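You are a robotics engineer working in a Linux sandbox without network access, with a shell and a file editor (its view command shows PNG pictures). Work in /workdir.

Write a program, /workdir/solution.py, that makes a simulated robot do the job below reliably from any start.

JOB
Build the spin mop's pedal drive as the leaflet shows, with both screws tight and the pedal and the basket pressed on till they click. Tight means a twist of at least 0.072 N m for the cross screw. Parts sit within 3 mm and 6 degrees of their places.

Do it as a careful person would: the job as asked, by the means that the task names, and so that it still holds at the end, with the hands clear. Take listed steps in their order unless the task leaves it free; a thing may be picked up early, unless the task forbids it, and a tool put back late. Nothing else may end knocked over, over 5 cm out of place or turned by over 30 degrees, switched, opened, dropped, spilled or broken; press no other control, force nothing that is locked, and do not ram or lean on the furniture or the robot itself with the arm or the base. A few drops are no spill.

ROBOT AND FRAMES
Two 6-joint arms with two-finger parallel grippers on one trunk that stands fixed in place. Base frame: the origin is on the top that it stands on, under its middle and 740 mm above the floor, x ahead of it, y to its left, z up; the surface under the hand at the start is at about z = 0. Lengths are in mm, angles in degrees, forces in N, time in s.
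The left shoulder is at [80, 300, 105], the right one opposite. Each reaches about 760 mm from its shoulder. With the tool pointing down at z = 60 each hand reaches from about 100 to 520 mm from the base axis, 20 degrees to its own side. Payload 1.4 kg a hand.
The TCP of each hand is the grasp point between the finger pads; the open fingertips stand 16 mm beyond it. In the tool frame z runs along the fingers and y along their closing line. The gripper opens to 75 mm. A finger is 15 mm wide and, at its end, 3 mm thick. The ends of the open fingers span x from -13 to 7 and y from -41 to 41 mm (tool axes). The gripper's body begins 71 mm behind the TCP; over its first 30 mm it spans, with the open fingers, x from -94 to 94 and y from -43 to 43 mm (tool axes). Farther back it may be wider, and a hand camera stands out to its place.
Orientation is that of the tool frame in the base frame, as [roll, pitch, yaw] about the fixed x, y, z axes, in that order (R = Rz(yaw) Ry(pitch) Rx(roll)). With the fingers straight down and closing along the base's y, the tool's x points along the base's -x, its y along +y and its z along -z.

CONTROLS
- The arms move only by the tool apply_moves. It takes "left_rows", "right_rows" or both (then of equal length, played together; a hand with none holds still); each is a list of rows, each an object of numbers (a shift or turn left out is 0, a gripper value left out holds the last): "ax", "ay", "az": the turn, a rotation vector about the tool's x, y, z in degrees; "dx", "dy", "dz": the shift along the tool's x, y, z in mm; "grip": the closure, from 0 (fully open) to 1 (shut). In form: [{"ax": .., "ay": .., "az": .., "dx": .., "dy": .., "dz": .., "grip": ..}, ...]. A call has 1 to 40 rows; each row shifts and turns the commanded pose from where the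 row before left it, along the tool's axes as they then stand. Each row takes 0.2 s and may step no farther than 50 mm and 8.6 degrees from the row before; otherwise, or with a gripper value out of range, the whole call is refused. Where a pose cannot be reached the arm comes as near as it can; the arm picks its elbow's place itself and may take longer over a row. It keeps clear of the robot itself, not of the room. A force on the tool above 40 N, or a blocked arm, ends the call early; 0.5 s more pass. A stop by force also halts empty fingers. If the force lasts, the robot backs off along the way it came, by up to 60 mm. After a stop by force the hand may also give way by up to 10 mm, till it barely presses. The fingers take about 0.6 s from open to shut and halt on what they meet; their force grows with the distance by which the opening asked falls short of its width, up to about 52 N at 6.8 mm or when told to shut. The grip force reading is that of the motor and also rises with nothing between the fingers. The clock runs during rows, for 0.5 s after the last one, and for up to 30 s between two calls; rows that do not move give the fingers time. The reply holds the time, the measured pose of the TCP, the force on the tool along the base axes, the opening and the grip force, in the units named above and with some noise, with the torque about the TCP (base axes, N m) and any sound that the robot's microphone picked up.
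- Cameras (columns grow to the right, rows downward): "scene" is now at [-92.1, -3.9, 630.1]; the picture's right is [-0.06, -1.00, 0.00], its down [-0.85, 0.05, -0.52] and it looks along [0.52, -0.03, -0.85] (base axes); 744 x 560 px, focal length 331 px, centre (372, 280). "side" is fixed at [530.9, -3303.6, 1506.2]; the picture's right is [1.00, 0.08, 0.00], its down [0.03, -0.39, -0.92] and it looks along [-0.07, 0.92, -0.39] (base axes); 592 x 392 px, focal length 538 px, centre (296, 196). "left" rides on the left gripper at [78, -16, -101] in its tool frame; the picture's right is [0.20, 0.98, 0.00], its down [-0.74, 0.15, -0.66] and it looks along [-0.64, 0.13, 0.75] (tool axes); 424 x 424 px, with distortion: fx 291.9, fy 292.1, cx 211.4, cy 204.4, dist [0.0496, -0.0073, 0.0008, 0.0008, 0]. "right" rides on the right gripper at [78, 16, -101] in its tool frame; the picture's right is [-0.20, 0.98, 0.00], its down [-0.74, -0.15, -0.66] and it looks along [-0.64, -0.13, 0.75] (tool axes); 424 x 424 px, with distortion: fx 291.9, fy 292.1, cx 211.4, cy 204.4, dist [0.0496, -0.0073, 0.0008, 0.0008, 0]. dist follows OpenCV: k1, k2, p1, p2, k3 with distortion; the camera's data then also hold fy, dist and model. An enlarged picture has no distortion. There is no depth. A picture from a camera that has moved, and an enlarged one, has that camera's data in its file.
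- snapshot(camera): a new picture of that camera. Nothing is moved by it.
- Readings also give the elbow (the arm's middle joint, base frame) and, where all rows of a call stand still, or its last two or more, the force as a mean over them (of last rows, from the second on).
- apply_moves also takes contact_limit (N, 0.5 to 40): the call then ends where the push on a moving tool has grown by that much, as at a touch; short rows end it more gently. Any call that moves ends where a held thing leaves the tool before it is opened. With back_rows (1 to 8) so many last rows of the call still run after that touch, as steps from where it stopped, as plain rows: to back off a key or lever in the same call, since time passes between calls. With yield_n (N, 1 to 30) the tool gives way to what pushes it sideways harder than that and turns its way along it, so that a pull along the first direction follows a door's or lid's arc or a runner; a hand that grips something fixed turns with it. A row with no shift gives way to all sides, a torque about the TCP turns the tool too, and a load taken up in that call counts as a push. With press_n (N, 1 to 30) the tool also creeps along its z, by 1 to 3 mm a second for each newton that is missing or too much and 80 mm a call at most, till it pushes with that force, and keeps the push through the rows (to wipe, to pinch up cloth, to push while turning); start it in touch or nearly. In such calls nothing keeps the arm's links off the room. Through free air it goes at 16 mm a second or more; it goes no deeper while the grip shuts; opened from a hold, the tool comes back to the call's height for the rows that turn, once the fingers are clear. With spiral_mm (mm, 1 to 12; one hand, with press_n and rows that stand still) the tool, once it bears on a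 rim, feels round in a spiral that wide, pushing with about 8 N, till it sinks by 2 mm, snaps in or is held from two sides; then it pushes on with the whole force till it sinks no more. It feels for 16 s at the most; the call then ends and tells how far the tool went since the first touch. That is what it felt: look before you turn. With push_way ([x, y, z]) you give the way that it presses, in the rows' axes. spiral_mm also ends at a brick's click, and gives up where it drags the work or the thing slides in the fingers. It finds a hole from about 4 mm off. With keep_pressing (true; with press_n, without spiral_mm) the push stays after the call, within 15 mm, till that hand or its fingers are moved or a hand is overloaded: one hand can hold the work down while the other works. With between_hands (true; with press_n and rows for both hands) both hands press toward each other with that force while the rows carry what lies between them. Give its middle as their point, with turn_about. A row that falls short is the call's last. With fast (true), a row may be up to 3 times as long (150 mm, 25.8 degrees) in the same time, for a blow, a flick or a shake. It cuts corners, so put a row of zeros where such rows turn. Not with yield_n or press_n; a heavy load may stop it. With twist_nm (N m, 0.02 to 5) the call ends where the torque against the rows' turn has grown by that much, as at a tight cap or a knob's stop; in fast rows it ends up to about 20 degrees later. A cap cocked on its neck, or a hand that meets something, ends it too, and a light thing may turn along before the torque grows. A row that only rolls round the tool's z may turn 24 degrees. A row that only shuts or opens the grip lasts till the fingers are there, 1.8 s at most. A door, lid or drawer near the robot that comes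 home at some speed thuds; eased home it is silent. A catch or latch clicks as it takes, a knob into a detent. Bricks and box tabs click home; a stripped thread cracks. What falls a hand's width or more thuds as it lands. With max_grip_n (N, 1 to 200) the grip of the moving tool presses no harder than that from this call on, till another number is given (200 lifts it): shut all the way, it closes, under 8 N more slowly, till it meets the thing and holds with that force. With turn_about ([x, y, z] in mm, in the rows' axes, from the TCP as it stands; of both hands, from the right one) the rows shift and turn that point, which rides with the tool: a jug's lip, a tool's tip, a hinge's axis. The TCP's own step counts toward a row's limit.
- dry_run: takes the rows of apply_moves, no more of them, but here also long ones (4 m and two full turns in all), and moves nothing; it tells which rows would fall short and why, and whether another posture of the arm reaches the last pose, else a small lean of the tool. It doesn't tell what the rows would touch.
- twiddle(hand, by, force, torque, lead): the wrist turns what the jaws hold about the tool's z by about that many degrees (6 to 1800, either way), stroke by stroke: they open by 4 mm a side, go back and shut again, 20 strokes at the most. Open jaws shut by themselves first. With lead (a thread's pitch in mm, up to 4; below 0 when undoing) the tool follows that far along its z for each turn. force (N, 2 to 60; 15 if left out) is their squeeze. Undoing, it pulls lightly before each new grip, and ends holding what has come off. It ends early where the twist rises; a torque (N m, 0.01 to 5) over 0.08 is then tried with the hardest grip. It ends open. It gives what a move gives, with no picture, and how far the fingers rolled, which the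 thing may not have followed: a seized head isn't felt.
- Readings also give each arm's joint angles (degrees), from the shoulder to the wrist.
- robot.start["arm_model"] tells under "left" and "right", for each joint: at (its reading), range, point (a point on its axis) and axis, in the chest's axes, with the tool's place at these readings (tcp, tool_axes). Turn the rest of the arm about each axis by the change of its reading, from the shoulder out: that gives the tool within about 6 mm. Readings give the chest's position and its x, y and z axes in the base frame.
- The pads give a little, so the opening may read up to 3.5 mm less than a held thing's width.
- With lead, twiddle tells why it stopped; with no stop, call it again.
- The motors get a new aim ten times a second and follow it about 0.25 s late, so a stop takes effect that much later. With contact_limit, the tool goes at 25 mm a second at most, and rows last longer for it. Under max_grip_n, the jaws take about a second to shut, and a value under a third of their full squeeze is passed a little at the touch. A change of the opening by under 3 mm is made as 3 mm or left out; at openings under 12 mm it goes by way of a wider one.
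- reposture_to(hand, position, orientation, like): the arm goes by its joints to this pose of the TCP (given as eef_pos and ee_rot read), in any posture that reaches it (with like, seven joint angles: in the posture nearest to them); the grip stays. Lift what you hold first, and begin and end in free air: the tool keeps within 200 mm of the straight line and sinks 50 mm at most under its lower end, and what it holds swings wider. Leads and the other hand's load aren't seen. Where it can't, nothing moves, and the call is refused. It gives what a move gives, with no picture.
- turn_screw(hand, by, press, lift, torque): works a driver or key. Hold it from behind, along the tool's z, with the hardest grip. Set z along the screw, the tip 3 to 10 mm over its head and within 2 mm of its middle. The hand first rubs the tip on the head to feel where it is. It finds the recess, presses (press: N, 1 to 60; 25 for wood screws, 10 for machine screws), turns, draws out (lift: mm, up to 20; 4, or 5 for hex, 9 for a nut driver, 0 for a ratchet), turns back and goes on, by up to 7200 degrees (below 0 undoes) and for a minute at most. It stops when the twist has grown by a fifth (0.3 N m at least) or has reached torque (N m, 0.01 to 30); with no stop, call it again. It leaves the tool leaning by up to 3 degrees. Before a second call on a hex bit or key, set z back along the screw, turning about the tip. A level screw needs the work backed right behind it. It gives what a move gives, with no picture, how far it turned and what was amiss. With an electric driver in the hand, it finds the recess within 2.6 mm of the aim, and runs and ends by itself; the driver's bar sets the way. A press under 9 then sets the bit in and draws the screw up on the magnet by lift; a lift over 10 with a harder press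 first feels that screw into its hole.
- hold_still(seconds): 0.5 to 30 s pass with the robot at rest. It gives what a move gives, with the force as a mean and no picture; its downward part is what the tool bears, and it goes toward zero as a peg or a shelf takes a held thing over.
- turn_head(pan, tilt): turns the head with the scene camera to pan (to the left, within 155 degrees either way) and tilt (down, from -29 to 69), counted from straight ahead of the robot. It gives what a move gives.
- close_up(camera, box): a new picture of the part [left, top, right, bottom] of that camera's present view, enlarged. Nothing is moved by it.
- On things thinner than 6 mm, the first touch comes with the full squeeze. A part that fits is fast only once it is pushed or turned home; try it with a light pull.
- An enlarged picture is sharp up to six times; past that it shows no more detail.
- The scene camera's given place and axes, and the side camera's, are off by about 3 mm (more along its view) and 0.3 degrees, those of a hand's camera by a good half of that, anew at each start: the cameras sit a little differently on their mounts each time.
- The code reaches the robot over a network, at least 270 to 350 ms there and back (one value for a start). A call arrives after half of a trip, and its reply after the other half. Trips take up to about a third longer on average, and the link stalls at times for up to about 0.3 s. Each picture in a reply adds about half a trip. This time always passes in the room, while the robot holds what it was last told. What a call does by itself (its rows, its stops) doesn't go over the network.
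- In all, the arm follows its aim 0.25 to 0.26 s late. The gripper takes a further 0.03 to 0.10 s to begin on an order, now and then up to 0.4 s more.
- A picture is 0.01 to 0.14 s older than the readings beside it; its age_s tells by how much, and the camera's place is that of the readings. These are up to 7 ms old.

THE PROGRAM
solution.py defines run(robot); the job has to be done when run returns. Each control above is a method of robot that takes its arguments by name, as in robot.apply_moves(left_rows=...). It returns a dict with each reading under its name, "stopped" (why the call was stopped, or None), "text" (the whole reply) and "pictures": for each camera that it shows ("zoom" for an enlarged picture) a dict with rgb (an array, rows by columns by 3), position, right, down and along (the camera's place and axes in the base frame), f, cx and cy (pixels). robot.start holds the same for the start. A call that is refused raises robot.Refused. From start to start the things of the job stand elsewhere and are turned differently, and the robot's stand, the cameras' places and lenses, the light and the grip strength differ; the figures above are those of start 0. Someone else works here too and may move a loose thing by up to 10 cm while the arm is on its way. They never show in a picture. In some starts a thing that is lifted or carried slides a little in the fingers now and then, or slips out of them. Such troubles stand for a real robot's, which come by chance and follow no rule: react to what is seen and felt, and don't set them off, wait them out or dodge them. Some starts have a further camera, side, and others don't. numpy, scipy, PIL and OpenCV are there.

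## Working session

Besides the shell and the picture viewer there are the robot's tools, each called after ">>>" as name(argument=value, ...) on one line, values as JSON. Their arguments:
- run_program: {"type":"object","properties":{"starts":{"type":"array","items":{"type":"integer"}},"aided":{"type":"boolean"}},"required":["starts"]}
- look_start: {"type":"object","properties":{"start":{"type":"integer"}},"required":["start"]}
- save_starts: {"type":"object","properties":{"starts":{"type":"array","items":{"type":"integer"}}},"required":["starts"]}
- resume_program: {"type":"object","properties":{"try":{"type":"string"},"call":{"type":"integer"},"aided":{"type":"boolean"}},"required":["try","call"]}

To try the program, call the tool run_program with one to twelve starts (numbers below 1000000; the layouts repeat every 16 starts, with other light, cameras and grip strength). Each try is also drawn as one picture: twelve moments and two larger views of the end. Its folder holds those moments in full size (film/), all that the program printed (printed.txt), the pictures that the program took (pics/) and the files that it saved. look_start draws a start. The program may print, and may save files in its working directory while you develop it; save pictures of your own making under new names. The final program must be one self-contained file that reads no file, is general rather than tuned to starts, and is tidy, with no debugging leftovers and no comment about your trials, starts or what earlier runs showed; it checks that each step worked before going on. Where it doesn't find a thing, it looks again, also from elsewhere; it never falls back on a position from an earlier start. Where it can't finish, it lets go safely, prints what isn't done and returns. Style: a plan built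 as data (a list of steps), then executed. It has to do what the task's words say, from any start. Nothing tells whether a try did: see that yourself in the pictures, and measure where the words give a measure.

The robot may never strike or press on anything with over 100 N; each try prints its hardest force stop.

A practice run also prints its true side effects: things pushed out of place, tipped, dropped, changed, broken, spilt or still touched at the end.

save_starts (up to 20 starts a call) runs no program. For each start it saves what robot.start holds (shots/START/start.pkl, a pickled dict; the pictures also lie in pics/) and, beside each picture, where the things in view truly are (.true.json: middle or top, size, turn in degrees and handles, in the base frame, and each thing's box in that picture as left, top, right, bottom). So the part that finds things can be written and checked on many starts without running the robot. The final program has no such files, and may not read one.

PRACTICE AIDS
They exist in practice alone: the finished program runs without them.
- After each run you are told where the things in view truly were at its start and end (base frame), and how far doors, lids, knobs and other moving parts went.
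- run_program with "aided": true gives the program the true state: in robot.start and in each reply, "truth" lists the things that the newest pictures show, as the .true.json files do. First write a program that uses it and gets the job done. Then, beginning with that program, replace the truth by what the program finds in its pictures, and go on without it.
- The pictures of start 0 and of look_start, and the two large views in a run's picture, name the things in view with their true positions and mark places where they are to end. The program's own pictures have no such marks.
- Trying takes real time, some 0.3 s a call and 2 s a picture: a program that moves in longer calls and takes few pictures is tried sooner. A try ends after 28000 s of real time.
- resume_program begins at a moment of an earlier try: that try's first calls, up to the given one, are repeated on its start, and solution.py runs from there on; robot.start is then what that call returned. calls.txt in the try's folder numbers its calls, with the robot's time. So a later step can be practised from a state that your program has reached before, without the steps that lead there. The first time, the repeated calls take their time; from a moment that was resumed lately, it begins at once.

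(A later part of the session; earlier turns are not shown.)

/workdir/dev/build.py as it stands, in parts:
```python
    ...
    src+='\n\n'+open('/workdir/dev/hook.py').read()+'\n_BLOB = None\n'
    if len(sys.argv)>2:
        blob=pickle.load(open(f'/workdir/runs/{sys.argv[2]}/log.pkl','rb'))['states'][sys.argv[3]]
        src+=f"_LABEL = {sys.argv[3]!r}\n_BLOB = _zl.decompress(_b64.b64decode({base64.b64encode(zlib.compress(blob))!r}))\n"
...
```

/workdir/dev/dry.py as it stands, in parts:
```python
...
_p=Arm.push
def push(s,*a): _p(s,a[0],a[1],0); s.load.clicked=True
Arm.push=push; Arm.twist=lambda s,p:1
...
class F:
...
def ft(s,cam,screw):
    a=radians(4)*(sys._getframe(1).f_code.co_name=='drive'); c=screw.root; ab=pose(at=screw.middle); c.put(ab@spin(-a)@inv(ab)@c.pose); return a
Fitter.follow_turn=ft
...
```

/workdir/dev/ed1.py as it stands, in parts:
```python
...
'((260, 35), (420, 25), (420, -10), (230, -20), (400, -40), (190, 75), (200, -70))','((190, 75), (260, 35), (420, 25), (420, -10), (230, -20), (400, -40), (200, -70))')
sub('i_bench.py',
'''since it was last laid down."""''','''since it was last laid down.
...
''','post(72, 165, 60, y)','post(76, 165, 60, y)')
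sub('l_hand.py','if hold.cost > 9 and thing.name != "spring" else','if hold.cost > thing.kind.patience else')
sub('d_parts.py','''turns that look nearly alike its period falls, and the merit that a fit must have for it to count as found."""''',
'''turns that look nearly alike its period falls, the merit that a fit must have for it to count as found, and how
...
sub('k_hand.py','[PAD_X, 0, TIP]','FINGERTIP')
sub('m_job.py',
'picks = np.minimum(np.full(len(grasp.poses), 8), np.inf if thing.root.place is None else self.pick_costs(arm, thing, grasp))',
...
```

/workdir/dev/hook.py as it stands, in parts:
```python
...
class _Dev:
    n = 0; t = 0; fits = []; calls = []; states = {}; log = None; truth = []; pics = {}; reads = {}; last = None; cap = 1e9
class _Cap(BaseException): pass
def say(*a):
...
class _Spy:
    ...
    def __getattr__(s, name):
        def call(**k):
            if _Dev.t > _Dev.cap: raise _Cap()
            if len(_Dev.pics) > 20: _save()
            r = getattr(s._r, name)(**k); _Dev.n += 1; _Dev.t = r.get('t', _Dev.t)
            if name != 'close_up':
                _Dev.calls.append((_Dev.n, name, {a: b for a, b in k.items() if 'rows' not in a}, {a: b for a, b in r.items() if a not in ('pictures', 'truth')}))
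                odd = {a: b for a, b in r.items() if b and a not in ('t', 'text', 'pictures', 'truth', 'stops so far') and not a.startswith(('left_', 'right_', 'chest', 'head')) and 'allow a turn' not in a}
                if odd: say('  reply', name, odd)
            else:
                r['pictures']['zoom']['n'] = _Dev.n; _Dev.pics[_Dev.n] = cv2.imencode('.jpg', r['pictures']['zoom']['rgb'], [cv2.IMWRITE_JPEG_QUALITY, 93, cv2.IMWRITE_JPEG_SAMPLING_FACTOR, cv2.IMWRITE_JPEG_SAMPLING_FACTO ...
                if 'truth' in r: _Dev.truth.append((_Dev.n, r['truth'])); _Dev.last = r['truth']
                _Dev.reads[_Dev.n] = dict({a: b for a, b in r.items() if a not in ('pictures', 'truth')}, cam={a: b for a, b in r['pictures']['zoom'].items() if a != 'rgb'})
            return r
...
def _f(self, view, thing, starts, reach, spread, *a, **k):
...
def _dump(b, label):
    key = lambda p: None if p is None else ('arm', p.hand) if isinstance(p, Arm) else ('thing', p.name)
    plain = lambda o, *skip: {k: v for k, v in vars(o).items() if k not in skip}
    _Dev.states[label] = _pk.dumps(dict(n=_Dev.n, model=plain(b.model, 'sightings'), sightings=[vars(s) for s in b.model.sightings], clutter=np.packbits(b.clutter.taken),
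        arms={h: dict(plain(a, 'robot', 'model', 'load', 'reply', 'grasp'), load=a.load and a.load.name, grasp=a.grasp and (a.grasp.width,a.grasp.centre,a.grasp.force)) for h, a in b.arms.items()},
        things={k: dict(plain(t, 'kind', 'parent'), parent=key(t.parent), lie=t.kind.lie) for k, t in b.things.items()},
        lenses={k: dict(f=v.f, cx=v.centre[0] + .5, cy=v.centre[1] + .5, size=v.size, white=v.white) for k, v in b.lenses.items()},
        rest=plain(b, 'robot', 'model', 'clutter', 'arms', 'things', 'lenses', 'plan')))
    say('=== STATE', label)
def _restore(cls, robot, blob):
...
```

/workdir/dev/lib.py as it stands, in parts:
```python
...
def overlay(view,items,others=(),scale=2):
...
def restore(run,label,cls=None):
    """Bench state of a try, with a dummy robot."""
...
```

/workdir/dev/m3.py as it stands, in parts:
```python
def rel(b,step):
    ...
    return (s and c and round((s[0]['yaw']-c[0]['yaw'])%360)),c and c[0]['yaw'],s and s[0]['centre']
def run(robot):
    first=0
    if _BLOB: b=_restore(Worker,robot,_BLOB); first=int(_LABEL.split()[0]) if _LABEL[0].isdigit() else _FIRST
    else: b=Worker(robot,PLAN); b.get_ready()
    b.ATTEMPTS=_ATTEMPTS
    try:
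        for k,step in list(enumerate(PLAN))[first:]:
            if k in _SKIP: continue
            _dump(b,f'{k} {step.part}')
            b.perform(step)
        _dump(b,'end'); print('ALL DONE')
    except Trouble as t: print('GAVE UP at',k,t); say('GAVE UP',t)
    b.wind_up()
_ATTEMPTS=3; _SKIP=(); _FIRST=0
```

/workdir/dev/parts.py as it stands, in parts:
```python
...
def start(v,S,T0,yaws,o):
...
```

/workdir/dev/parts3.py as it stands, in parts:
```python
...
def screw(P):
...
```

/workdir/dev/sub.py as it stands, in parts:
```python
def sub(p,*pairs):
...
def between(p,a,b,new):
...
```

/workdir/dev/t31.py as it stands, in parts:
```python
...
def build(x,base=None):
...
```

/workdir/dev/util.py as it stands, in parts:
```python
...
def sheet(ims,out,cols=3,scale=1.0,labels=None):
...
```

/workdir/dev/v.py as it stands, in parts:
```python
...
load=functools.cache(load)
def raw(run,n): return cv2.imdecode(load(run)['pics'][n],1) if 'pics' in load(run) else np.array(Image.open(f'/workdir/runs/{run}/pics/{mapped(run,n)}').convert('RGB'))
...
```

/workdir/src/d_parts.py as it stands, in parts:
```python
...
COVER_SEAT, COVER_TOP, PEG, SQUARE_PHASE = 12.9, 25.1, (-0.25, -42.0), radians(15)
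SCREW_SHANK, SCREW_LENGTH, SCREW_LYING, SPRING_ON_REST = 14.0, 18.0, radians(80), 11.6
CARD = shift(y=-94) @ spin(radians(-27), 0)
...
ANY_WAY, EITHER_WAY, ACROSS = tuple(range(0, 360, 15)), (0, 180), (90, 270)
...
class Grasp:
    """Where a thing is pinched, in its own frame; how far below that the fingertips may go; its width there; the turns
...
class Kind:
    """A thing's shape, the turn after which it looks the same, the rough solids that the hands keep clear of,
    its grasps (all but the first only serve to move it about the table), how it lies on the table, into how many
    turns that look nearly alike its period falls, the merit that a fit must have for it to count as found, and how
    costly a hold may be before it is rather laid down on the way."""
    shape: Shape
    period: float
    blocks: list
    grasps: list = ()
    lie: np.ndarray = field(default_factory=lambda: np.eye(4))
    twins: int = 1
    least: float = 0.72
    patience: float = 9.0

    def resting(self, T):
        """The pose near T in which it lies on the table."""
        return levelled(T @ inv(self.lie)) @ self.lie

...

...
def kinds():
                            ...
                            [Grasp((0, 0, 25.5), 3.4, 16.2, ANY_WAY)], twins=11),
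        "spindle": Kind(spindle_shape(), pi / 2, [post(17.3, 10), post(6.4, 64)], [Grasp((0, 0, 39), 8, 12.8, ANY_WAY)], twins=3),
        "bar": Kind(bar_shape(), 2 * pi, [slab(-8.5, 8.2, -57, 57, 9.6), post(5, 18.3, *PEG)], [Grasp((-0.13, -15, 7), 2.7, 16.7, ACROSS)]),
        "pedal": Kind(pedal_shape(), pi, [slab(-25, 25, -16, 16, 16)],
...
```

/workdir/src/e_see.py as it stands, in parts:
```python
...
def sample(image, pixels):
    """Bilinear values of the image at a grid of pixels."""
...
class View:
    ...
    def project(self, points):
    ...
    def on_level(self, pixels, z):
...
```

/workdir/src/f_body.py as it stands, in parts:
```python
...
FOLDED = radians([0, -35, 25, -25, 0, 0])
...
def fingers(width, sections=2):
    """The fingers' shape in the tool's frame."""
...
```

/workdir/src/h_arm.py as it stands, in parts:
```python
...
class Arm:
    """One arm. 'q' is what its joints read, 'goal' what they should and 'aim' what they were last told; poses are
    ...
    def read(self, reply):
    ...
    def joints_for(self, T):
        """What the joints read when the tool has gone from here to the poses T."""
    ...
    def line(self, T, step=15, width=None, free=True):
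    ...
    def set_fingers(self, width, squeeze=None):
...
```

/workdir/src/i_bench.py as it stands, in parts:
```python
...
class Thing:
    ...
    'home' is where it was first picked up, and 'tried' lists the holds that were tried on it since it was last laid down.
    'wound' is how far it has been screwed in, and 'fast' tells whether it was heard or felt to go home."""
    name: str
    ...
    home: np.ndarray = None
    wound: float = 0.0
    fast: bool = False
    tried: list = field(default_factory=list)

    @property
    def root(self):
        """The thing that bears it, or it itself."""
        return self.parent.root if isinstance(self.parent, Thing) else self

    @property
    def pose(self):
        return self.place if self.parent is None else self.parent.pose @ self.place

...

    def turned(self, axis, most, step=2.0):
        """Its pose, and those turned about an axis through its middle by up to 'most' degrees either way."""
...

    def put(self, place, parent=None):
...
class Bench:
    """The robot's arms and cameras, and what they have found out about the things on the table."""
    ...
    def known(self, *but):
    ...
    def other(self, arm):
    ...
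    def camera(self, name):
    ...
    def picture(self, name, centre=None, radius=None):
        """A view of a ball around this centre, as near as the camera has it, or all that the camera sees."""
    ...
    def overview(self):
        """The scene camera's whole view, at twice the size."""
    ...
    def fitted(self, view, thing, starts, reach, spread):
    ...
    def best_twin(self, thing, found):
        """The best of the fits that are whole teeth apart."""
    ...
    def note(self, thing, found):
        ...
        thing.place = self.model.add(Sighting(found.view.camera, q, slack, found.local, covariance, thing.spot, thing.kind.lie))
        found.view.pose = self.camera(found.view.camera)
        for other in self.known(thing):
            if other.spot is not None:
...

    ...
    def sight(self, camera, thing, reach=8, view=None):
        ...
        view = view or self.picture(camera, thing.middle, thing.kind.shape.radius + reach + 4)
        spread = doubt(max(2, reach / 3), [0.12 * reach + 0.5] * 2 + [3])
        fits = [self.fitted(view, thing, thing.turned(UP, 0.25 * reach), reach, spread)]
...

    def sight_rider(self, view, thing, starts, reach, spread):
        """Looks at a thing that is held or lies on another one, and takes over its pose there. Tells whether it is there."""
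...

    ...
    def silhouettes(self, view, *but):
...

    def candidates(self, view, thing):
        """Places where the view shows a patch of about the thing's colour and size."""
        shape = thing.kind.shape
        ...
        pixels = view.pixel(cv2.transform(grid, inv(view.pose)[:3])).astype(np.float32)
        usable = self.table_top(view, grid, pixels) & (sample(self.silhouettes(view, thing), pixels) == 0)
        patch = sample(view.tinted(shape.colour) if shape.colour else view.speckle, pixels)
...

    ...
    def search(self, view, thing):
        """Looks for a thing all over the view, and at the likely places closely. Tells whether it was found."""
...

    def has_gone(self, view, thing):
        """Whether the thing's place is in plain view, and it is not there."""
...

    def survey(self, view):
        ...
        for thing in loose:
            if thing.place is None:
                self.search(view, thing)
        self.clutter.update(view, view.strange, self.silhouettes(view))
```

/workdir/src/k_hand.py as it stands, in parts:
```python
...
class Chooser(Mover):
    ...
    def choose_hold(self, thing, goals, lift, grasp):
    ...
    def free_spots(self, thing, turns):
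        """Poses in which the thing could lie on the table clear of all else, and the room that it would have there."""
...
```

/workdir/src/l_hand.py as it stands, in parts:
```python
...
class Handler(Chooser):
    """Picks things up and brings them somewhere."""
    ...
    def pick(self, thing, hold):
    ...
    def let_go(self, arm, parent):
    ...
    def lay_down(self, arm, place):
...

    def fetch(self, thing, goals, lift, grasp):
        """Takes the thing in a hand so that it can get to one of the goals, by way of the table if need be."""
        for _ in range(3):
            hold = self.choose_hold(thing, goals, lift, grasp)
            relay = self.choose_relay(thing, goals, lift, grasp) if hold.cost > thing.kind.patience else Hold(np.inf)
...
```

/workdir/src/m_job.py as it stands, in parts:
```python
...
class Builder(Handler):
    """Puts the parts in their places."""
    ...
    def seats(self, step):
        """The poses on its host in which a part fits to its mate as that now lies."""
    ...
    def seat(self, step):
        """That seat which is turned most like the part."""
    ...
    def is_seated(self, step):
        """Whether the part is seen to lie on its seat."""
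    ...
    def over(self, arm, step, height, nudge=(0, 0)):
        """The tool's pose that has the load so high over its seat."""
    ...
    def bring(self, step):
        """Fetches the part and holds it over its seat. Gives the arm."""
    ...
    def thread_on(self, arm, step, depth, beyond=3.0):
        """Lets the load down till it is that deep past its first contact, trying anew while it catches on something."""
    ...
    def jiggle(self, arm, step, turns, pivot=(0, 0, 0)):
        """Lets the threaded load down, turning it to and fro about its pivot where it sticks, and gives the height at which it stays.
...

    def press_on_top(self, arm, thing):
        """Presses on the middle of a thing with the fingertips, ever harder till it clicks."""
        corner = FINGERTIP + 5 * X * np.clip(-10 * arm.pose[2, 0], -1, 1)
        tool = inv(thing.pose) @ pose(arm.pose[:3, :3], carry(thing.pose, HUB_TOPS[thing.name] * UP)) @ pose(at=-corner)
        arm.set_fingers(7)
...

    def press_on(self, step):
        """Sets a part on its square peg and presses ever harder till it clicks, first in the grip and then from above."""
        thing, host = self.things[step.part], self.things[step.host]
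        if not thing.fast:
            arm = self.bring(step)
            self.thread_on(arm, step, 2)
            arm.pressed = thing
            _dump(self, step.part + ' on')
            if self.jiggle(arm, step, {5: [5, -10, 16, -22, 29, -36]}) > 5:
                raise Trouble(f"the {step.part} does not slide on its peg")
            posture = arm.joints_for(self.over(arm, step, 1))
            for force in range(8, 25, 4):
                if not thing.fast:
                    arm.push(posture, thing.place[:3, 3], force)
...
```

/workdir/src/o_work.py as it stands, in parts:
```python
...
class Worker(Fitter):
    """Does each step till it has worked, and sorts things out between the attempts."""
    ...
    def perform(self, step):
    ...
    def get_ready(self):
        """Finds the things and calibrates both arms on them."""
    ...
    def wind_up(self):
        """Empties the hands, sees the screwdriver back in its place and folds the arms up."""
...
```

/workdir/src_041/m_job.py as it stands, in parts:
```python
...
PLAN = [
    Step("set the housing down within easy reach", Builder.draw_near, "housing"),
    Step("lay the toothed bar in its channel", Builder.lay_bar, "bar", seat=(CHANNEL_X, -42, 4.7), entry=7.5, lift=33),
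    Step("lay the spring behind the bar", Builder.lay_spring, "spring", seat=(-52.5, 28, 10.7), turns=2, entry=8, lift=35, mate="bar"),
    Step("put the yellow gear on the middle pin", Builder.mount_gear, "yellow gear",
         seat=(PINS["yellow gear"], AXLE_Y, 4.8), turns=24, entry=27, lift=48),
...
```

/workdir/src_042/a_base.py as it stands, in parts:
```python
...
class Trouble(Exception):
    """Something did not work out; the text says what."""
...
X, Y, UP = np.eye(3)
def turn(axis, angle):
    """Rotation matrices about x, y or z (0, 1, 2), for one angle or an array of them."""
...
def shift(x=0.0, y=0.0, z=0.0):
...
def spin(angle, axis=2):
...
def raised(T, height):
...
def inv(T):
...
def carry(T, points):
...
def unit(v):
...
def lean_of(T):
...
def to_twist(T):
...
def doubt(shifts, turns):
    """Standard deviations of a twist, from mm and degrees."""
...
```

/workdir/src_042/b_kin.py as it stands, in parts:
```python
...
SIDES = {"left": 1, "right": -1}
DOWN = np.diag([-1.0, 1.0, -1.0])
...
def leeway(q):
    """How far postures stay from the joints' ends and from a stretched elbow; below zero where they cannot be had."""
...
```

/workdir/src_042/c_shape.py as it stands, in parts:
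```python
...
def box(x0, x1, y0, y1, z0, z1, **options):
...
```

```bash
cd /workdir/dev && sed -n 110,297p ../src/e_see.py
```

```text
    def pixel(self, local):
        return self.centre + self.f * local[..., :2] / np.maximum(local[..., 2:], 1.0)

    def project(self, points):
        return self.pixel(carry(inv(self.pose), points))

    def ball(self, centre, radius):
        """The middle and the radius, in pixels, of a ball."""
        local = carry(inv(self.pose), centre)
        return self.pixel(local), radius * self.f * norm(local) / max(local[2], 30) ** 2

    def around(self, centre, radius):
        """The part of the view that shows a ball."""
        middle, reach = self.ball(centre, radius)
        (left, top), (right, bottom) = (middle + [[-reach - 16], [reach + 16]]).clip(0, self.size).astype(int)
        cx, cy = self.centre + 0.5 - [left, top]
        return View({"rgb": self.raw[top:bottom, left:right], "f": self.f, "cx": cx, "cy": cy}, self.pose, self.white, self.covers, self.camera)

    def rays(self, pixels):
        offsets = (np.asarray(pixels, float) - self.centre) / self.f
        return np.concatenate([offsets, np.ones_like(offsets[..., :1])], -1) @ self.pose[:3, :3].T

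    def on_level(self, pixels, z):
        ways = self.rays(pixels)
        return self.pose[:3, 3] + ways * ((z - self.pose[2, 3]) / np.minimum(ways[..., 2:], -1e-3))

    def shows(self, pixels, margin=3):
        column, row = np.moveaxis(pixels.round().clip(0, self.size - 1).astype(int), -1, 0)
        return ((pixels > margin) & (pixels < self.size - 1 - margin)).all(-1) & (self.free[row, column] > 0)


class Edges:
    """The edge points of a shape at the pose T that a view shows, given other things that may hide them."""

    def __init__(self, view, shape, T, others=(), most=500):
        self.view, self.shape = view, shape
        points, tangents, n1, n2, kind = shape.marks
        eye = carry(inv(T), view.pose[:3, 3])
        ways = unit(eye - points)
        f1, f2 = (n1 * ways).sum(1), (n2 * ways).sum(1)
        contour = np.where(kind == WIRE, True, (f1 * f2 < 0) & (kind != OPENING))
        use = contour | np.where(kind == OPENING, f2 > 0.2, (f1 > 0) & (f2 > 0) & (kind == SHARP))
        use &= np.abs((tangents * ways).sum(1)) < 0.97
        pick = np.flatnonzero(use)
        pick = pick[np.linspace(0, len(pick) - 1, min(len(pick), 3 * most)).astype(int)]
        points, tangents, n1, n2, kind, ways, contour = (x[pick] for x in (points, tangents, n1, n2, kind, ways, contour))
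        outward = unit(np.cross(tangents, ways))
        outward *= np.sign(np.where(kind == WIRE, n1[:, 2], (outward * (n1 + n2)).sum(1)) + 1e-9)[:, None]
        points = points + outward * np.abs(n1[:, 2:]) * (kind == WIRE)[:, None]
        lifted = points + 0.12 * outward * contour[:, None] + 0.3 * ways
        shown = ~shape.hides(lifted, ways)
        whole = shown.sum()
        shown &= view.shows(view.project(carry(T, points)))
        for other, place in others:
            into = inv(place) @ T
            shown[shown] = ~other.hides(carry(into, lifted[shown]), ways[shown] @ into[:3, :3].T)
        self.share = shown.sum() / max(whole, 1)
        keep = np.flatnonzero(shown)
        keep = keep[np.linspace(0, len(keep) - 1, min(len(keep), most)).astype(int)]
        self.index = pick[keep]
        self.points, self.tangents, self.outward = points[keep], tangents[keep], outward[keep]
        gap = 0.2 + 2.5 * norm(eye - shape.centre) / view.f
        self.outline = contour[keep] & ~shape.hides(self.points + gap * self.outward + 60 * ways[keep], -ways[keep])

    def drawn(self, local):
        """Pixels and outward normals of the points, with the shape at this pose in the camera's frame."""
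        at = self.view.pixel(carry(local, self.points))
        along = self.view.pixel(carry(local, self.points + 0.1 * self.tangents)) - at
        normal = unit(along[:, ::-1] * [1, -1])
        out = self.view.pixel(carry(local, self.points + 0.1 * self.outward)) - at
        return at, normal * np.sign((normal * out).sum(1) + 1e-12)[:, None]

    def search(self, local, reach):
        """Looks along each point's normal for the picture's edge: its pixel, the normal and a weight."""
        at, normal = self.drawn(local)
        steps = np.arange(-np.ceil(reach) - 4, np.ceil(reach) + 4.1, 0.5)
        line = at[:, None] + normal[:, None] * steps[:, None]
        side = (normal[:, ::-1] * [1, -1])[:, None]
        colours = sum(sample(self.view.rgb, line + k * side) for k in (-1, 0, 1)) / 3
        slope = norm(gaussian_filter1d(colours, 1.6, axis=1, order=1), axis=2) * 2
        score = slope / (slope + 0.12)
        if self.shape.colour:
            own = sample(self.view.tinted(self.shape.colour), line)
            inner, outer = np.roll(own, 5, 1), np.roll(own, -5, 1)
            change = np.clip(inner - outer, 0, 1)
            score *= np.where(self.outline[:, None], 0.15 + 0.85 * change, 0.1 + 0.4 * np.maximum(inner, outer))
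        peak = (slope >= np.roll(slope, 1, 1)) & (slope > np.roll(slope, -1, 1)) & (np.abs(steps) <= reach)
        best = np.argmax(score * peak * np.exp(-0.5 * (steps / (0.7 * reach)) ** 2), axis=1).clip(1, len(steps) - 2)
        rows = np.arange(len(at))
        left, mid, right = slope[rows, best - 1], slope[rows, best], slope[rows, best + 1]
        offset = steps[best] + 0.25 * np.clip((right - left) / np.maximum(2 * mid - left - right, 1e-6), -2, 2)
        found = at + normal * offset[:, None]
        clear = peak[rows, best] & (mid > max(0.012, 2.2 * min(self.view.grain, 0.015))) & self.view.shows(found, 2)
        return found, normal, score[rows, best] * clear

    def terms(self, local, found, normal, weight, spread):
        """Normal equations for a twist of the shape in its own frame, and the points' misses in pixels."""
        p = carry(local, self.points)
        miss = ((found - self.view.pixel(p)) * normal).sum(1)
        pull = np.c_[normal, -(normal * p[:, :2]).sum(1) / p[:, 2]] * (self.view.f / p[:, 2:]) @ local[:3, :3]
        J = np.c_[pull, np.cross(self.points, pull)]
        w = weight * np.clip(1 - (miss / spread) ** 2, 0, 1) ** 2
        return (J.T * w) @ J, J.T @ (w * miss), miss


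@dataclass
class Fit:
    """A shape fitted to a picture: its pose, the share of its outline and of all its edges that the picture
    bears out, the share of them that is in sight, and the information on the pose."""
    view: View
    pose: np.ndarray
    outline: float = 0.0
    edges: float = 0.0
    share: float = 0.0
    information: np.ndarray = field(default_factory=lambda: np.zeros((6, 6)))

    def __post_init__(self):
        self.local = inv(self.view.pose) @ self.pose
        self.merit = (self.outline + self.edges) / 2

    def covariance(self, shape):
        """The doubt of the pose, with that which flaws of the shape add, most of all to its distance."""
        depth = (inv(self.local)[:3, 3] - shape.centre) * shape.flaw / shape.radius
        flaws = np.diag(np.r_[[0.1] * 3, [shape.flaw / shape.radius] * 3] ** 2) + np.pad(np.outer(depth, depth), (0, 3))
        return np.linalg.inv(self.information + np.diag(doubt(100, 60) ** -2)) + flaws


def stiffness_of(shape, T, spread, axes):
    """The information on a twist of the shape at T, given the doubt of its middle along and about the axes."""
    into = adjoint(pose(axes.T @ T[:3, :3]) @ pose(at=-shape.centre))
    return into.T @ np.diag(1 / spread ** 2) @ into


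def fit(view, shape, start, spread, reach, others=(), axes=np.eye(3)):
    """Refines a pose on the edges. 'spread' is the start's doubt along and about the axes;
    'reach' is how far, in mm, the edges are sought at first."""
    stiffness, T = stiffness_of(shape, start, spread, axes), start
    for stage, share in enumerate((1, 0.7, 0.45, 0.25, 0.12, 0, 0)):
        if stage in (0, 2, 5):
            edges = Edges(view, shape, T, others)
            if len(edges.points) < 12:
                return Fit(view, start)
        local = inv(view.pose) @ T
        pixels = max(2.5, min(45, share * reach * view.f / max(carry(local, shape.centre)[2], 50)))
        found, normal, weight = edges.search(local, pixels)
        trust = min(1, 150 / len(weight)) / (0.15 * pixels) ** 2
        for narrow in (1.6, 1.0, 0.7):
            H, push, miss = edges.terms(inv(view.pose) @ T, found, normal, weight * trust, narrow * pixels)
            T = T @ from_twist(np.linalg.solve(H + stiffness, push - stiffness @ to_twist(inv(start) @ T)))
    borne = (np.abs(miss) < 1.3) & (weight > 0.03)
    outline = (borne & (weight > 0.05))[edges.outline].mean() if edges.outline.sum() > 12 else borne.mean()
    return Fit(view, T, outline, borne.mean(), edges.share, H)


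def sweep(view, shape, T, reach, others=(), level=True):
    """Slides the shape's edges over the picture by up to 'reach' mm. Gives the best score and the pose there,
    at the same height or, if not 'level', at the same distance."""
    edges = Edges(view, shape, T, others, 250)
    if len(edges.points) < 12:
        return 0.0, T
    local = inv(view.pose) @ T
    middle = carry(local, shape.centre)
    scale = 2 ** (np.round(2 * np.log2(min(1, max(middle[2], 50) / (view.f * shape.grain * 0.8)))) / 2)
    at, normal = edges.drawn(local)
    at = ((at + 0.5) * scale - 0.5).round().astype(int)
    low, span = at.min(0), int(reach * view.f / max(middle[2], 50) * scale) + 1
    template = np.zeros((*(at.max(0) - low + 1)[::-1], 4), np.float32)
    nx, ny = normal.T
    np.add.at(template, tuple((at - low).T[::-1]), np.c_[nx * nx - ny * ny, 2 * nx * ny, normal * edges.outline[:, None]])
    window = cv2.warpAffine(view.features(shape.colour, scale), np.float32([[1, 0, span - low[0]], [0, 1, span - low[1]]]),
                            (template.shape[1] + 2 * span, template.shape[0] + 2 * span), flags=cv2.INTER_NEAREST)
    _, score, _, best = cv2.minMaxLoc(cv2.matchTemplate(window, template, cv2.TM_CCORR) / len(at))
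    pixel, centre = view.pixel(middle) + (np.array(best) - span) / scale, carry(T, shape.centre)
    there = view.on_level(pixel, centre[2]) if level else view.pose[:3, 3] + view.rays(pixel) * middle[2]
    return score, pose(at=there - centre) @ T


def locate(view, shape, starts, reach, spread, others=(), axes=np.eye(3), level=True):
    """The best fit of a shape from several start poses, each of which may be off by 'reach' mm."""
    swept = sorted((sweep(view, shape, T, reach, others, level) for T in starts), key=lambda s: -s[0])
    if reach > 15:
        near = carry(swept[0][1], shape.centre)
        swept = [sweep(view, shape, pose(at=near - carry(T, shape.centre)) @ T, 0.3 * shape.radius + 3, others, level) for T in starts]
        swept.sort(key=lambda s: -s[0])
    fits = [fit(view, shape, T, spread, 1.5 * shape.grain + 0.03 * shape.radius, others, axes) for T in [starts[0]] + [T for _, T in swept[:3]]]
    return max(fits, key=lambda f: f.merit * min(1, 0.5 + f.share / 0.3) + 0.02 * (f is fits[0]))
```

```bash
cd /workdir/dev && cat lib.py v.py; nproc; free -m | head -2; grep -n "TROUBLE" ../runs/042_start23/log.txt; python - <<'E'
from lib import *
L=load('042_start23')
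print(list(L['states']))
print([(n,round(r['cam']['f'])) for n,r in L['reads'].items() if n>180][:80])
n,T=L['truth'][-1]
for n,T in L['truth'][::-1]:
    y=[t for t in T if 'yellow' in t['name']]
    if y: print(n,y); break
E
```

```text
import glob,pickle,time,sys
sys.path.insert(0,'/workdir/dev')
for _f in sorted(glob.glob('/workdir/src/[a-y]_*.py')): exec(compile(open(_f).read(),_f,'exec'))
from util import sheet, load
np.set_printoptions(precision=2,suppress=True,linewidth=170)
def overlay(view,items,others=(),scale=2):
    im=cv2.resize(view.raw,None,fx=scale,fy=scale,interpolation=cv2.INTER_CUBIC)
    for shape,T in items:
        e=Edges(view,shape,T,others,2500)
        if not len(e.points): continue
        at,_=e.drawn(inv(view.pose)@T)
        for a,o in zip(((at+.5)*scale-.5).round().astype(int),e.outline):
            cv2.circle(im,tuple(map(int,a)),1 if scale>1.5 else 0,(255,0,255) if o else (255,255,0),-1)
    return im
def bundle(build,x,step,items,pose_of,reach=(4,3,2.5,2.5,2.5,2.5)):
    """items: (view, others, key); pose_of(x,key) -> pose. Least squares on the distance to found edge points."""
    from scipy.spatial import cKDTree
    from scipy.optimize import least_squares
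    x0=x.copy()
    for r in reach:
        S=build(x); obs=[]
        for v,o,key in items:
            T=pose_of(x,key); e=Edges(v,S,T,o,600); found,n,w=e.search(inv(v.pose)@T,r); obs.append((v,key,e.index,e.outward*(np.abs(S.marks[2][e.index,2])*(S.marks[4][e.index]==WIRE))[:,None],found,n,w,S.marks[0][e.index]))
        base=S; w0=np.abs(S.marks[2][:,2]).max()
        def res(y):
            S=build(x+y*step,base); out=[]
            for v,key,idx,off,found,n,w,_ in obs:
                p=S.marks[0][idx]+off*np.abs(S.marks[2][:,2]).max()/w0
                out.append(((found-v.project(carry(pose_of(x+y*step,key),p)))*n).sum(1)*np.sqrt(w))
            return np.r_[np.concatenate(out),(x+y*step-x0)/step*.3]
        s=least_squares(res,np.zeros(len(x)),loss='cauchy',f_scale=.5,diff_step=None,jac=lambda y:np.array([(res(y+d*.02)-res(y))/.02 for d in np.eye(len(y))]).T,max_nfev=5); x=x+s.x*step
    return x
class Fake:
    """Serves saved scene tiles."""
    def __init__(s,n,k=0):
        s.L=load(f'009_start{n}'); s.start=dict(s.L['start']); s.use(k); s.truth=[]
        for t in s.L['truth']:
            if not any(u['name']==t['name'] and norm(np.subtract(u['centre'],t['centre']))<5 for u in s.truth): s.truth.append(t)
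    def use(s,k):
        S=s.L['sets'][k]; T=S['tiles']; s.start.update(S['read']); s.p=T[0]
        s.big=np.vstack([np.hstack([t['rgb'] for t in T[3*j:3*j+3]]) for j in range(3)])
    def close_up(s,camera,box):
        z=744/(box[2]-box[0])/3; M=np.float32([[z,0,-3*box[0]*z+(z-1)/2],[0,z,-3*box[1]*z+(z-1)/2]])
        src=s.big if z>=1 else cv2.GaussianBlur(s.big,(0,0),.35/z)
        return {'pictures':{'zoom':dict(s.p,rgb=cv2.warpAffine(src,M,(744,560),flags=cv2.INTER_CUBIC),f=s.p['f']*z,cx=(s.p['cx']-3*box[0])*z,cy=(s.p['cy']-3*box[1])*z)}}
exec(open('/workdir/dev/hook.py').read().split('_view_init = View')[0].split('class _Dev')[0])
def restore(run,label,cls=None):
    """Bench state of a try, with a dummy robot."""
    src=open('/workdir/dev/hook.py').read(); g=dict(globals()); exec(src[src.index('class _Dev'):src.index('def say')]+src[src.index('def _restore'):src.index('def _save')],g)
    class R: start=pickle.load(open('/workdir/shots/0/start.pkl','rb'))
    return g['_restore'](cls or globals().get('Builder',Mover),R,load(run)['states'][label])
"""v.py run n1 n2 ... : pictures with the last fit drawn (prefix r = raw)"""
from lib import *
from PIL import Image
K=kinds()
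import functools
load=functools.cache(load)
def raw(run,n): return cv2.imdecode(load(run)['pics'][n],1) if 'pics' in load(run) else np.array(Image.open(f'/workdir/runs/{run}/pics/{mapped(run,n)}').convert('RGB'))
def mapped(run,n):
    cs=[int(l.split()[0]) for l in open(f'/workdir/runs/{run}/calls.txt') if 'close_up' in l]
    return sorted(f.split('/')[-1] for f in glob.glob(f'/workdir/runs/{run}/pics/*zoom.png'))[cs.index(n)]
def view_of(run,F):
    return View(dict(rgb=raw(run,F['n']),f=F['f'],cx=F['centre'][0]+.5,cy=F['centre'][1]+.5),F['pose'],F['white'],F['covers'],F['cam'])
def others_of(F):
    return [(K[n.rstrip(' 12')].shape,T) for n,T in F['others'] if norm(T[:3,3]-F['found'][:3,3])<200]+([(fingers(F['hand'][0]),F['hand'][1])] if F['hand'] else [])
if __name__=='__main__':
    run=sys.argv[1]; L=load(run); ims=[]; args=sys.argv[2:]
    for a in args:
        n=min(L['pics'],key=lambda m:abs(m-int(a.lstrip('r'))-.1)); Fs={F['name']:F for F in L['fits'] if F['n']==n}
        if a[0]=='r' or not Fs: im=raw(run,n)
        else:
            for k,F in enumerate(Fs.values()):
                v=view_of(run,F)
                if k: v.raw=im
                im=overlay(v,[(K[F['name'].rstrip(' 12')].shape,F['found'])],others_of(F),1)
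        ims.append(im if im.shape[1]<500 else cv2.resize(im,(563,424),interpolation=cv2.INTER_AREA)[:,70:494])
    sheet(ims,'a.png',min(3,len(ims)) if len(ims)!=4 else 2,1,args)
2
               total        used        free      shared  buff/cache   available
Mem:            3984         333        3653          13         220        3650
97:[177 339s] TROUBLE the left arm was stopped: stopped in row 6 (left hand): the held thing left the tool; the commanded pose is now the measured one
['0 housing', '1 bar', '2 spring', '3 yellow gear']
[(181, 594), (182, 594), (183, 594), (184, 594), (185, 1618), (186, 1700), (187, 1784), (188, 1782), (189, 1784), (190, 1784), (191, 1706), (192, 1784), (193, 1784), (194, 1782), (195, 1784), (196, 1782), (197, 1337), (201, 594), (202, 594), (203, 594), (204, 594), (205, 1618), (206, 1784), (207, 1706), (208, 1782), (209, 1782), (210, 1782), (211, 1339), (214, 594), (215, 594), (216, 594), (217, 594), (218, 1618), (219, 1700), (220, 1784), (221, 1784), (222, 1784), (223, 1784), (224, 1706), (225, 1784), (226, 1784), (227, 1782), (228, 1782), (229, 1784), (233, 299), (234, 322), (238, 299), (239, 662), (240, 1726), (241, 741), (242, 1757), (246, 299), (250, 299), (251, 1768), (255, 299), (256, 534), (257, 1774), (258, 1684), (262, 299), (263, 360), (267, 299), (268, 384), (269, 470), (270, 1271), (271, 1763), (275, 299), (276, 597), (277, 540), (278, 1638), (279, 828), (280, 1774), (281, 527), (282, 715), (283, 1757), (287, 299), (288, 358), (289, 1761), (290, 1753), (291, 1792), (295, 299)]
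341 [{'name': 'yellow gear', 'centre': [203.0, 8.0, 29.0], 'size': [60.0, 59.0, 29.0], 'yaw': 140.0, 'tilt': 34, 'foot_top_z': [-7.0, 64.0]}]
```

```bash
cd /workdir/dev && cat > ed2.py <<'E'
from sub import *
sub('e_see.py','''    def shows(self, pixels, margin=3):''','''    def is_near(self, points):
        """Whether the camera can judge what is at these points; those of the hands are short-sighted."""
        return norm(points - self.pose[:3, 3], axis=-1) < (440 if self.camera in SIDES else np.inf)

    def shows(self, pixels, margin=3):''')
sub('d_parts.py','SCREW_SHANK, SCREW_LENGTH, SCREW_LYING','PRESSED_AT = {"pedal": 16.0, "basket": 22.4}\nSCREW_SHANK, SCREW_LENGTH, SCREW_LYING')
sub('m_job.py','HUB_TOPS','PRESSED_AT')
between('m_job.py','    def press_on(',None,'''    def press_on(self, step):
        """Presses a part on its square peg. One that has borne more than any such fit takes need only be seen in its place."""
        thing, host = self.things[step.part], self.things[step.host]
        if not thing.fast:
            self.press_in_grip(self.bring(step), step)
        arm = self.arms[self.working]
        if arm.load:
            self.let_go(arm, host)
        thing.put(self.seat(step), host)
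        if not thing.fast:
            self.press_on_top(arm, thing)
            thing.fast = thing.fast or self.is_seated(step)
''')
sub('m_job.py','    def press_on_top(','''    def press_in_grip(self, arm, step):
        """Sets the load on its peg and presses ever harder till it clicks or would slide in the fingers."""
        thing = arm.load
        self.thread_on(arm, step, 2)
        arm.pressed = thing
        _dump(self, step.part + ' on')
        if self.jiggle(arm, step, {5: [5, -10, 16, -22, 29, -36]}) > 5:
            raise Trouble(f"the {step.part} does not slide on its peg")
        posture = arm.joints_for(self.over(arm, step, 1))
        for force in range(8, 25, 4):
            if not thing.fast:
                arm.push(posture, thing.place[:3, 3], force)
                say('press', force, rel(self, step), arm.force, thing.fast)

    def press_on_top(''')
sub('i_bench.py','''    def turned(self, axis, most, step=2.0):''','''    @property
    def askew(self):
        """Whether it has toppled, or leans or lies on something by mishap."""
        off = to_twist(inv(self.kind.resting(self.pose)) @ self.pose)
        return not self.parent and (norm(off[3:]) > radians(6) or norm(off[:3]) > 9)

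    def turned(self, axis, most, step=2.0):''',
'''        spread = doubt(max(2, reach / 3), [0.12''','''        if thing.askew:
            return self.sight_askew(view, thing, thing.turned(thing.pose[:3, 2], 8, 4), reach, self.GOOD)
        spread = doubt(max(2, reach / 3), [0.12''',
'''    def sight_rider(self''','''    def sight_askew(self, view, thing, starts, reach, least):
        """Looks at a thing that may lie anyhow. Tells whether it is there."""
        found = self.fitted(view, thing, starts, reach, doubt(6, 8))
        found = self.fitted(view, thing, found.pose @ spin(radians([0, -5, 5, -10, 10])), 2, doubt(3, 4))
        if found.merit > least and found.share > 0.3:
            thing.put(self.best_twin(thing, found).pose)
        return found.merit > least and found.share > 0.3

    def sight_rider(self''',
'''    def candidates(self, view, thing):
        """Places where the view shows a patch of about the thing's colour and size."""''','''    def candidates(self, view, thing, *beneath):
        """Places where the view shows a patch of about the thing's colour and size, on the table or on the things 'beneath'."""''',
'sample(self.silhouettes(view, thing), pixels)','sample(self.silhouettes(view, thing, *beneath), pixels)',
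'''    def has_gone(self''','''    def search_askew(self, view, thing):
        """Looks for a coloured thing that has fallen on another one or has toppled."""
        kind, shape, period = thing.kind, thing.kind.shape, thing.kind.period / thing.kind.twins
        heading, lean, yaw = np.array([(heading, lean, yaw) for lean in radians(kind.leans) for heading in np.linspace(0, 2 * pi, 2 + int(lean / 0.06))[1:]
                                       for yaw in np.arange(0, period, min(period / 2, radians(12)))]).T
        turns = turn(2, heading) @ turn(0, lean) @ turn(2, yaw - heading)
        poses = pose(turns) @ pose(at=-shape.centre)
        heights = -carry(poses, shape.corners)[..., 2].min(1)
        unlike = [other for other in self.known() if other.kind.shape.colour != shape.colour and other.name != "leaflet"]
        for point in self.candidates(view, thing, *unlike)[:3]:
            near = self.picture(view.camera, point, 1.5 * shape.radius + 15)
            for floor in (0, 25):
                places = near.on_level(near.project(point), (floor + heights)[:, None])
                if self.sight_askew(near, thing, pose(at=places) @ poses, 0.4 * shape.radius, kind.least):
                    return

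    def has_gone(self''',
'''            if thing.place is None:
                self.search(view, thing)
''','''            if thing.place is None and not self.search(view, thing) and thing.home is not None and thing.kind.shape.colour:
                self.search_askew(view, thing)
''')
sub('d_parts.py','''for it to count as found, and how
    costly a hold may be before it is rather laid down on the way."""''','''for it to count as found, how
    costly a hold may be before it is rather laid down on the way, and by how many degrees it may lean after a fall."""''',
'    patience: float = 9.0\n','    patience: float = 9.0\n    leans: tuple = (0, 18, 38)\n',
'[Grasp((0, 0, 39), 8, 12.8, ANY_WAY)], twins=3),','[Grasp((0, 0, 39), 8, 12.8, ANY_WAY)],\n                        twins=3, leans=(0, 25, 80, 103)),')
sub('l_hand.py','''    def fetch(self''','''    def stand_up(self, thing):
        """Sets a toppled thing down so nearly upright that it rights itself."""
        upward = Rotation.from_rotvec(unit(np.cross(thing.pose[:3, 2], UP)) * (lean_of(thing.pose) - radians(22))).as_matrix()
        spots = self.dice.permutation(self.free_spots(thing, 12)[0])[:800]
        grasp = replace(thing.kind.grasps[0], depth=6.3, tilts=(50, -50, 57, -57, 64, -64, 70, -70))
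        hold = self.choose_hold(thing, spots @ pose(upward @ thing.pose[:3, :3], 6 * UP), 40, grasp)
        say('stand up', hold.cost)
        if hold.arm is None:
            raise Trouble(f"no hand can stand the {thing.name} up")
        self.pick(thing, hold)
        self.lay_down(hold.arm, hold.goal)

    def fetch(self''','''        for _ in range(3):
            hold = self.choose_hold(thing, goals, lift, grasp)''','''        if thing.askew and lean_of(thing.pose @ inv(thing.kind.lie)) > radians(60):
            self.stand_up(thing)
        for _ in range(3):
            hold = self.choose_hold(thing, goals, lift, grasp)''')
sub('dev/dry.py','s.load.clicked=True','s.pressed and setattr(s.pressed,"fast",True)',
"a=radians(4)*(sys._getframe(1).f_code.co_name=='drive')","who=sys._getframe(1).f_code.co_name; a=radians(8)*(who=='drive' or who=='twirl' and screw.wound>radians(2210))")
E
python ed2.py; grep -n -A3 "def lean_of\|def levelled" ../src/a_base.py
cat > t52.py <<'E'
from lib import *
import v
L=load('042_start23'); b=restore('042_start23','3 yellow gear',Worker); g=b.things['yellow gear']; g.home=g.place; g.put(None)
for a in b.arms.values(): a.q=FOLDED
def pic(n): return dict(L['reads'][n]['cam'],rgb=v.raw('042_start23',n))
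T=[pic(n) for n in range(181,185)]; big=np.vstack([np.hstack([t['rgb'] for t in T[2*j:2*j+2]]) for j in (0,1)]); p=T[0]
class R:
    def close_up(camera,box):
        z=744/(box[2]-box[0])/2; M=np.float32([[z,0,-2*box[0]*z+(z-1)/2],[0,z,-2*box[1]*z+(z-1)/2]])
        return {'pictures':{'zoom':dict(p,rgb=cv2.warpAffine(big,M,(744,560),flags=cv2.INTER_CUBIC),f=p['f']*z,cx=(p['cx']-2*box[0])*z,cy=(p['cy']-2*box[1])*z)}}
b.robot=R; _f=Bench.fitted; F=[]
def f(s,view,t,starts,*a):
    r=_f(s,view,t,starts,*a); F.append(r); print(t.name,len(starts),round(r.merit,2),round(r.share,2),carry(r.pose,t.kind.shape.centre),degrees(lean_of(r.pose))); return r
Bench.fitted=f
view=b.overview(); t0=time.time(); b.search_askew(view,g); print(time.time()-t0, g.place is not None and g.askew)
sheet([overlay(F[-1].view,[(g.kind.shape,F[-1].pose)],(),1)],'a.png',1)
st=PLAN[3]; h=b.choose_hold(g,b.things['housing'].pose@b.seats(st),st.lift,g.kind.grasps[0]); print(h.cost,h.arm and h.arm.hand)
E
python t52.py
```

```text
82:def lean_of(T):
83-    return np.arccos(np.clip(T[..., 2, 2], -1, 1))
84-
85-
86:def levelled(T):
87-    return flat(T[0, 3], T[1, 3], yaw_of(T))
88-
89-
yellow gear 38 0.89 1.0 [200.49   7.73  32.32] 29.72221383668091
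yellow gear 5 0.88 1.0 [200.72   7.72  31.93] 29.84301253304369
1.0904245376586914 True
2.468656278679036 right
```

View /workdir/pics/a.png

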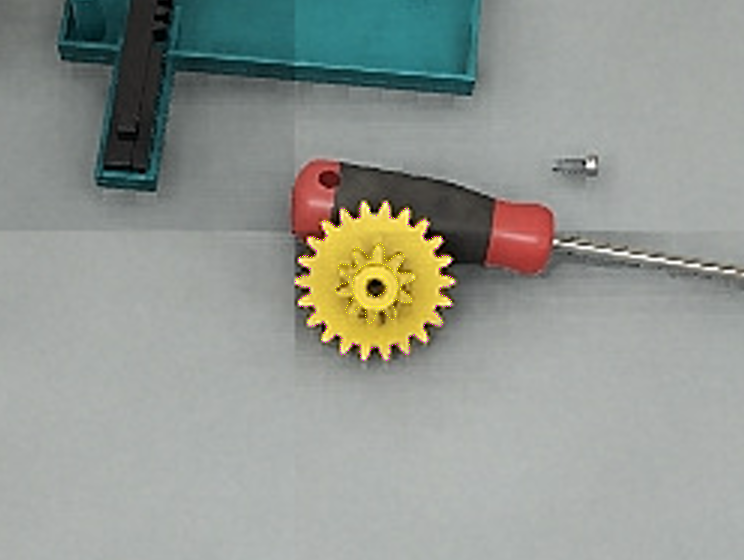

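```bash
cd /workdir/dev && cat > ed3.py <<'E'
from sub import *
sub('i_bench.py','''        turns = turn(2, heading) @ turn(0, lean) @ turn(2, yaw - heading)
        poses = pose(turns) @ pose(at=-shape.centre)
        heights = -carry(poses, shape.corners)[..., 2].min(1)
''','''        poses = pose(turn(2, heading) @ turn(0, lean) @ turn(2, yaw - heading) @ kind.lie[:3, :3]) @ pose(at=-shape.centre)
        heights = 10 - carry(poses, shape.corners)[..., 2:].min(1)
''','''            for floor in (0, 25):
                places = near.on_level(near.project(point), (floor + heights)[:, None])
                if self.sight_askew(near, thing, pose(at=places) @ poses, 0.4 * shape.radius, kind.least):
                    return
''','''            if self.sight_askew(near, thing, pose(at=near.on_level(near.project(point), heights)) @ poses, 0.4 * shape.radius, kind.least):
                return
''','and thing.home is not None and thing.kind.shape.colour:','and thing.met and thing.kind.shape.colour:',
"    'wound' is how far it has been screwed in, and 'fast' tells whether it was heard or felt to go home.","    'met' tells whether it was ever seen, 'wound' how far it has been screwed in, and 'fast' whether it was heard or felt to go home.",
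'    wound: float = 0.0\n','    met: bool = False\n    wound: float = 0.0\n',
'''        found.view.pose = self.camera(found.view.camera)
''','''        thing.met, found.view.pose = True, self.camera(found.view.camera)
''','reach, doubt(6, 8))','reach, doubt(10, 8))')
sub('dev/hook.py',"if _Dev.t > _Dev.cap: raise _Cap()","if _Dev.t > _Dev.cap or _time.time() - _Dev.t0 > 60 * _Dev.wall: raise _Cap()",'cap = 1e9','cap = 1e9; wall = 1e9; t0 = _time.time()',
"say('=== STATE', label)","say('=== STATE', label, 'wall', round((_time.time() - _Dev.t0) / 60, 1))")
sub('dev/build.py',"    if len(sys.argv)>2:","""    src+='_STARTS = '+repr({tuple(map(float,pickle.load(open(f,'rb'))['pictures']['scene']['position'])):int(f.split('/')[-2]) for f in glob.glob('/workdir/shots/*/start.pkl')})+'\\n'
    if len(sys.argv)>2:""","blob=pickle.load(open(f'/workdir/runs/{sys.argv[2]}/log.pkl','rb'))['states'][sys.argv[3]]","sys.path.insert(0,'/workdir/dev'); import util; blob=util.load(sys.argv[2])['states'][sys.argv[3]]")
E
python ed3.py; ls ../shots | sort -n | tr '\n' ' '; python - <<'E'
s=open('m3.py').read().split('def run(robot)')[0]+'''
def run(robot):
    n=_STARTS.get(tuple(map(float,robot.start['pictures']['scene']['position']))); say('start',n); _Dev.cap=950; _Dev.wall=55
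    b=Worker(robot,PLAN); b.get_ready(); b.ATTEMPTS=3
    steps=[0,1,4,6,14,15] if n in (21,22,25,26) else [4,5,2] if n==27 else [1,2,6] if n==24 else [0,6,7,9,11,13]
    if n in (22,26):
        push=Arm.push; Arm.push=lambda s,*a: None if s.load else push(s,*a)
    drops={'spindle','white gear','spring'} if n==27 else {'bar','spring','cover'} if n==24 else set()
    bring=Builder.bring; pick=Handler.pick
    def drop(arm):
        drops.remove(arm.load.name); arm.set_fingers(arm.grasp.width+14); raise Trouble('dropped on purpose')
    def bring2(s,step):
        arm=bring(s,step)
        if step.part in drops:
            arm.line(pose(at=s.things['housing'].pose[:3,:3]@[24,-12,0])@arm.pose); drop(arm)
        return arm
    def pick2(s,thing,hold):
        pick(s,thing,hold); arm=hold.arm
        if thing.name in drops and thing.name=='spindle':
            arm.line(max((raised(arm.pose,25)@spin(radians(a),k) for a in (50,-50) for k in (0,1)),key=lambda T:-lean_of(T@pose(DOWN))-10*(leeway(arm.joints_for(T))<0.05))); drop(arm)
        if thing.name in drops and thing.name=='spring' and n==24:
            sp,room=s.free_spots(thing,1); d=sp[:,:3,3]-thing.middle; k=np.argmin(norm(d,axis=1)-2*np.minimum(room,50)); arm.line(shift(*d[k,:2])@arm.pose); drop(arm)
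    Builder.bring=bring2; Handler.pick=pick2
    for k in steps:
        step=PLAN[k]
        if step.mate=='yellow gear' or k==2 and 1 not in steps: step=replace(step,mate=None)
        _dump(b,f'{k} {step.part}')
        try: b.perform(step)
        except Trouble as t:
            print('GAVE UP at',k,t); say('GAVE UP',t); b.wind_up()
            if k in (6,7): break
    _dump(b,'end'); print('END'); b.wind_up()
'''
open('m16.py','w').write(s)
E
(time python dry.py 16 17 18 19 20 21 22 23) > d1.txt 2>&1 & (python dry.py 24 25 26 27 28 29 30 31) > d2.txt 2>&1; wait; cat d1.txt d2.txt | cut -c1-250
```

```text
0 1 2 3 4 5 6 7 8 9 10 11 12 13 14 15 Traceback (most recent call last):
  File "/workdir/dev/dry.py", line 48, in <module>
    t0=time.time(); b=mk(n); LOG.clear(); T=[]
                      ~~^^^
  File "/workdir/dev/dry.py", line 8, in mk
    class R: start=pickle.load(open(f'/workdir/shots/{n}/start.pkl','rb'))
  File "/workdir/dev/dry.py", line 8, in R
    class R: start=pickle.load(open(f'/workdir/shots/{n}/start.pkl','rb'))
                               ~~~~^^^^^^^^^^^^^^^^^^^^^^^^^^^^^^^^^^^^^^
FileNotFoundError: [Errno 2] No such file or directory: '/workdir/shots/16/start.pkl'

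real	0m0.554s
user	0m0.494s
sys	0m0.047s
Traceback (most recent call last):
  File "/workdir/dev/dry.py", line 48, in <module>
    t0=time.time(); b=mk(n); LOG.clear(); T=[]
                      ~~^^^
  File "/workdir/dev/dry.py", line 8, in mk
    class R: start=pickle.load(open(f'/workdir/shots/{n}/start.pkl','rb'))
  File "/workdir/dev/dry.py", line 8, in R
    class R: start=pickle.load(open(f'/workdir/shots/{n}/start.pkl','rb'))
                               ~~~~^^^^^^^^^^^^^^^^^^^^^^^^^^^^^^^^^^^^^^
FileNotFoundError: [Errno 2] No such file or directory: '/workdir/shots/24/start.pkl'
```

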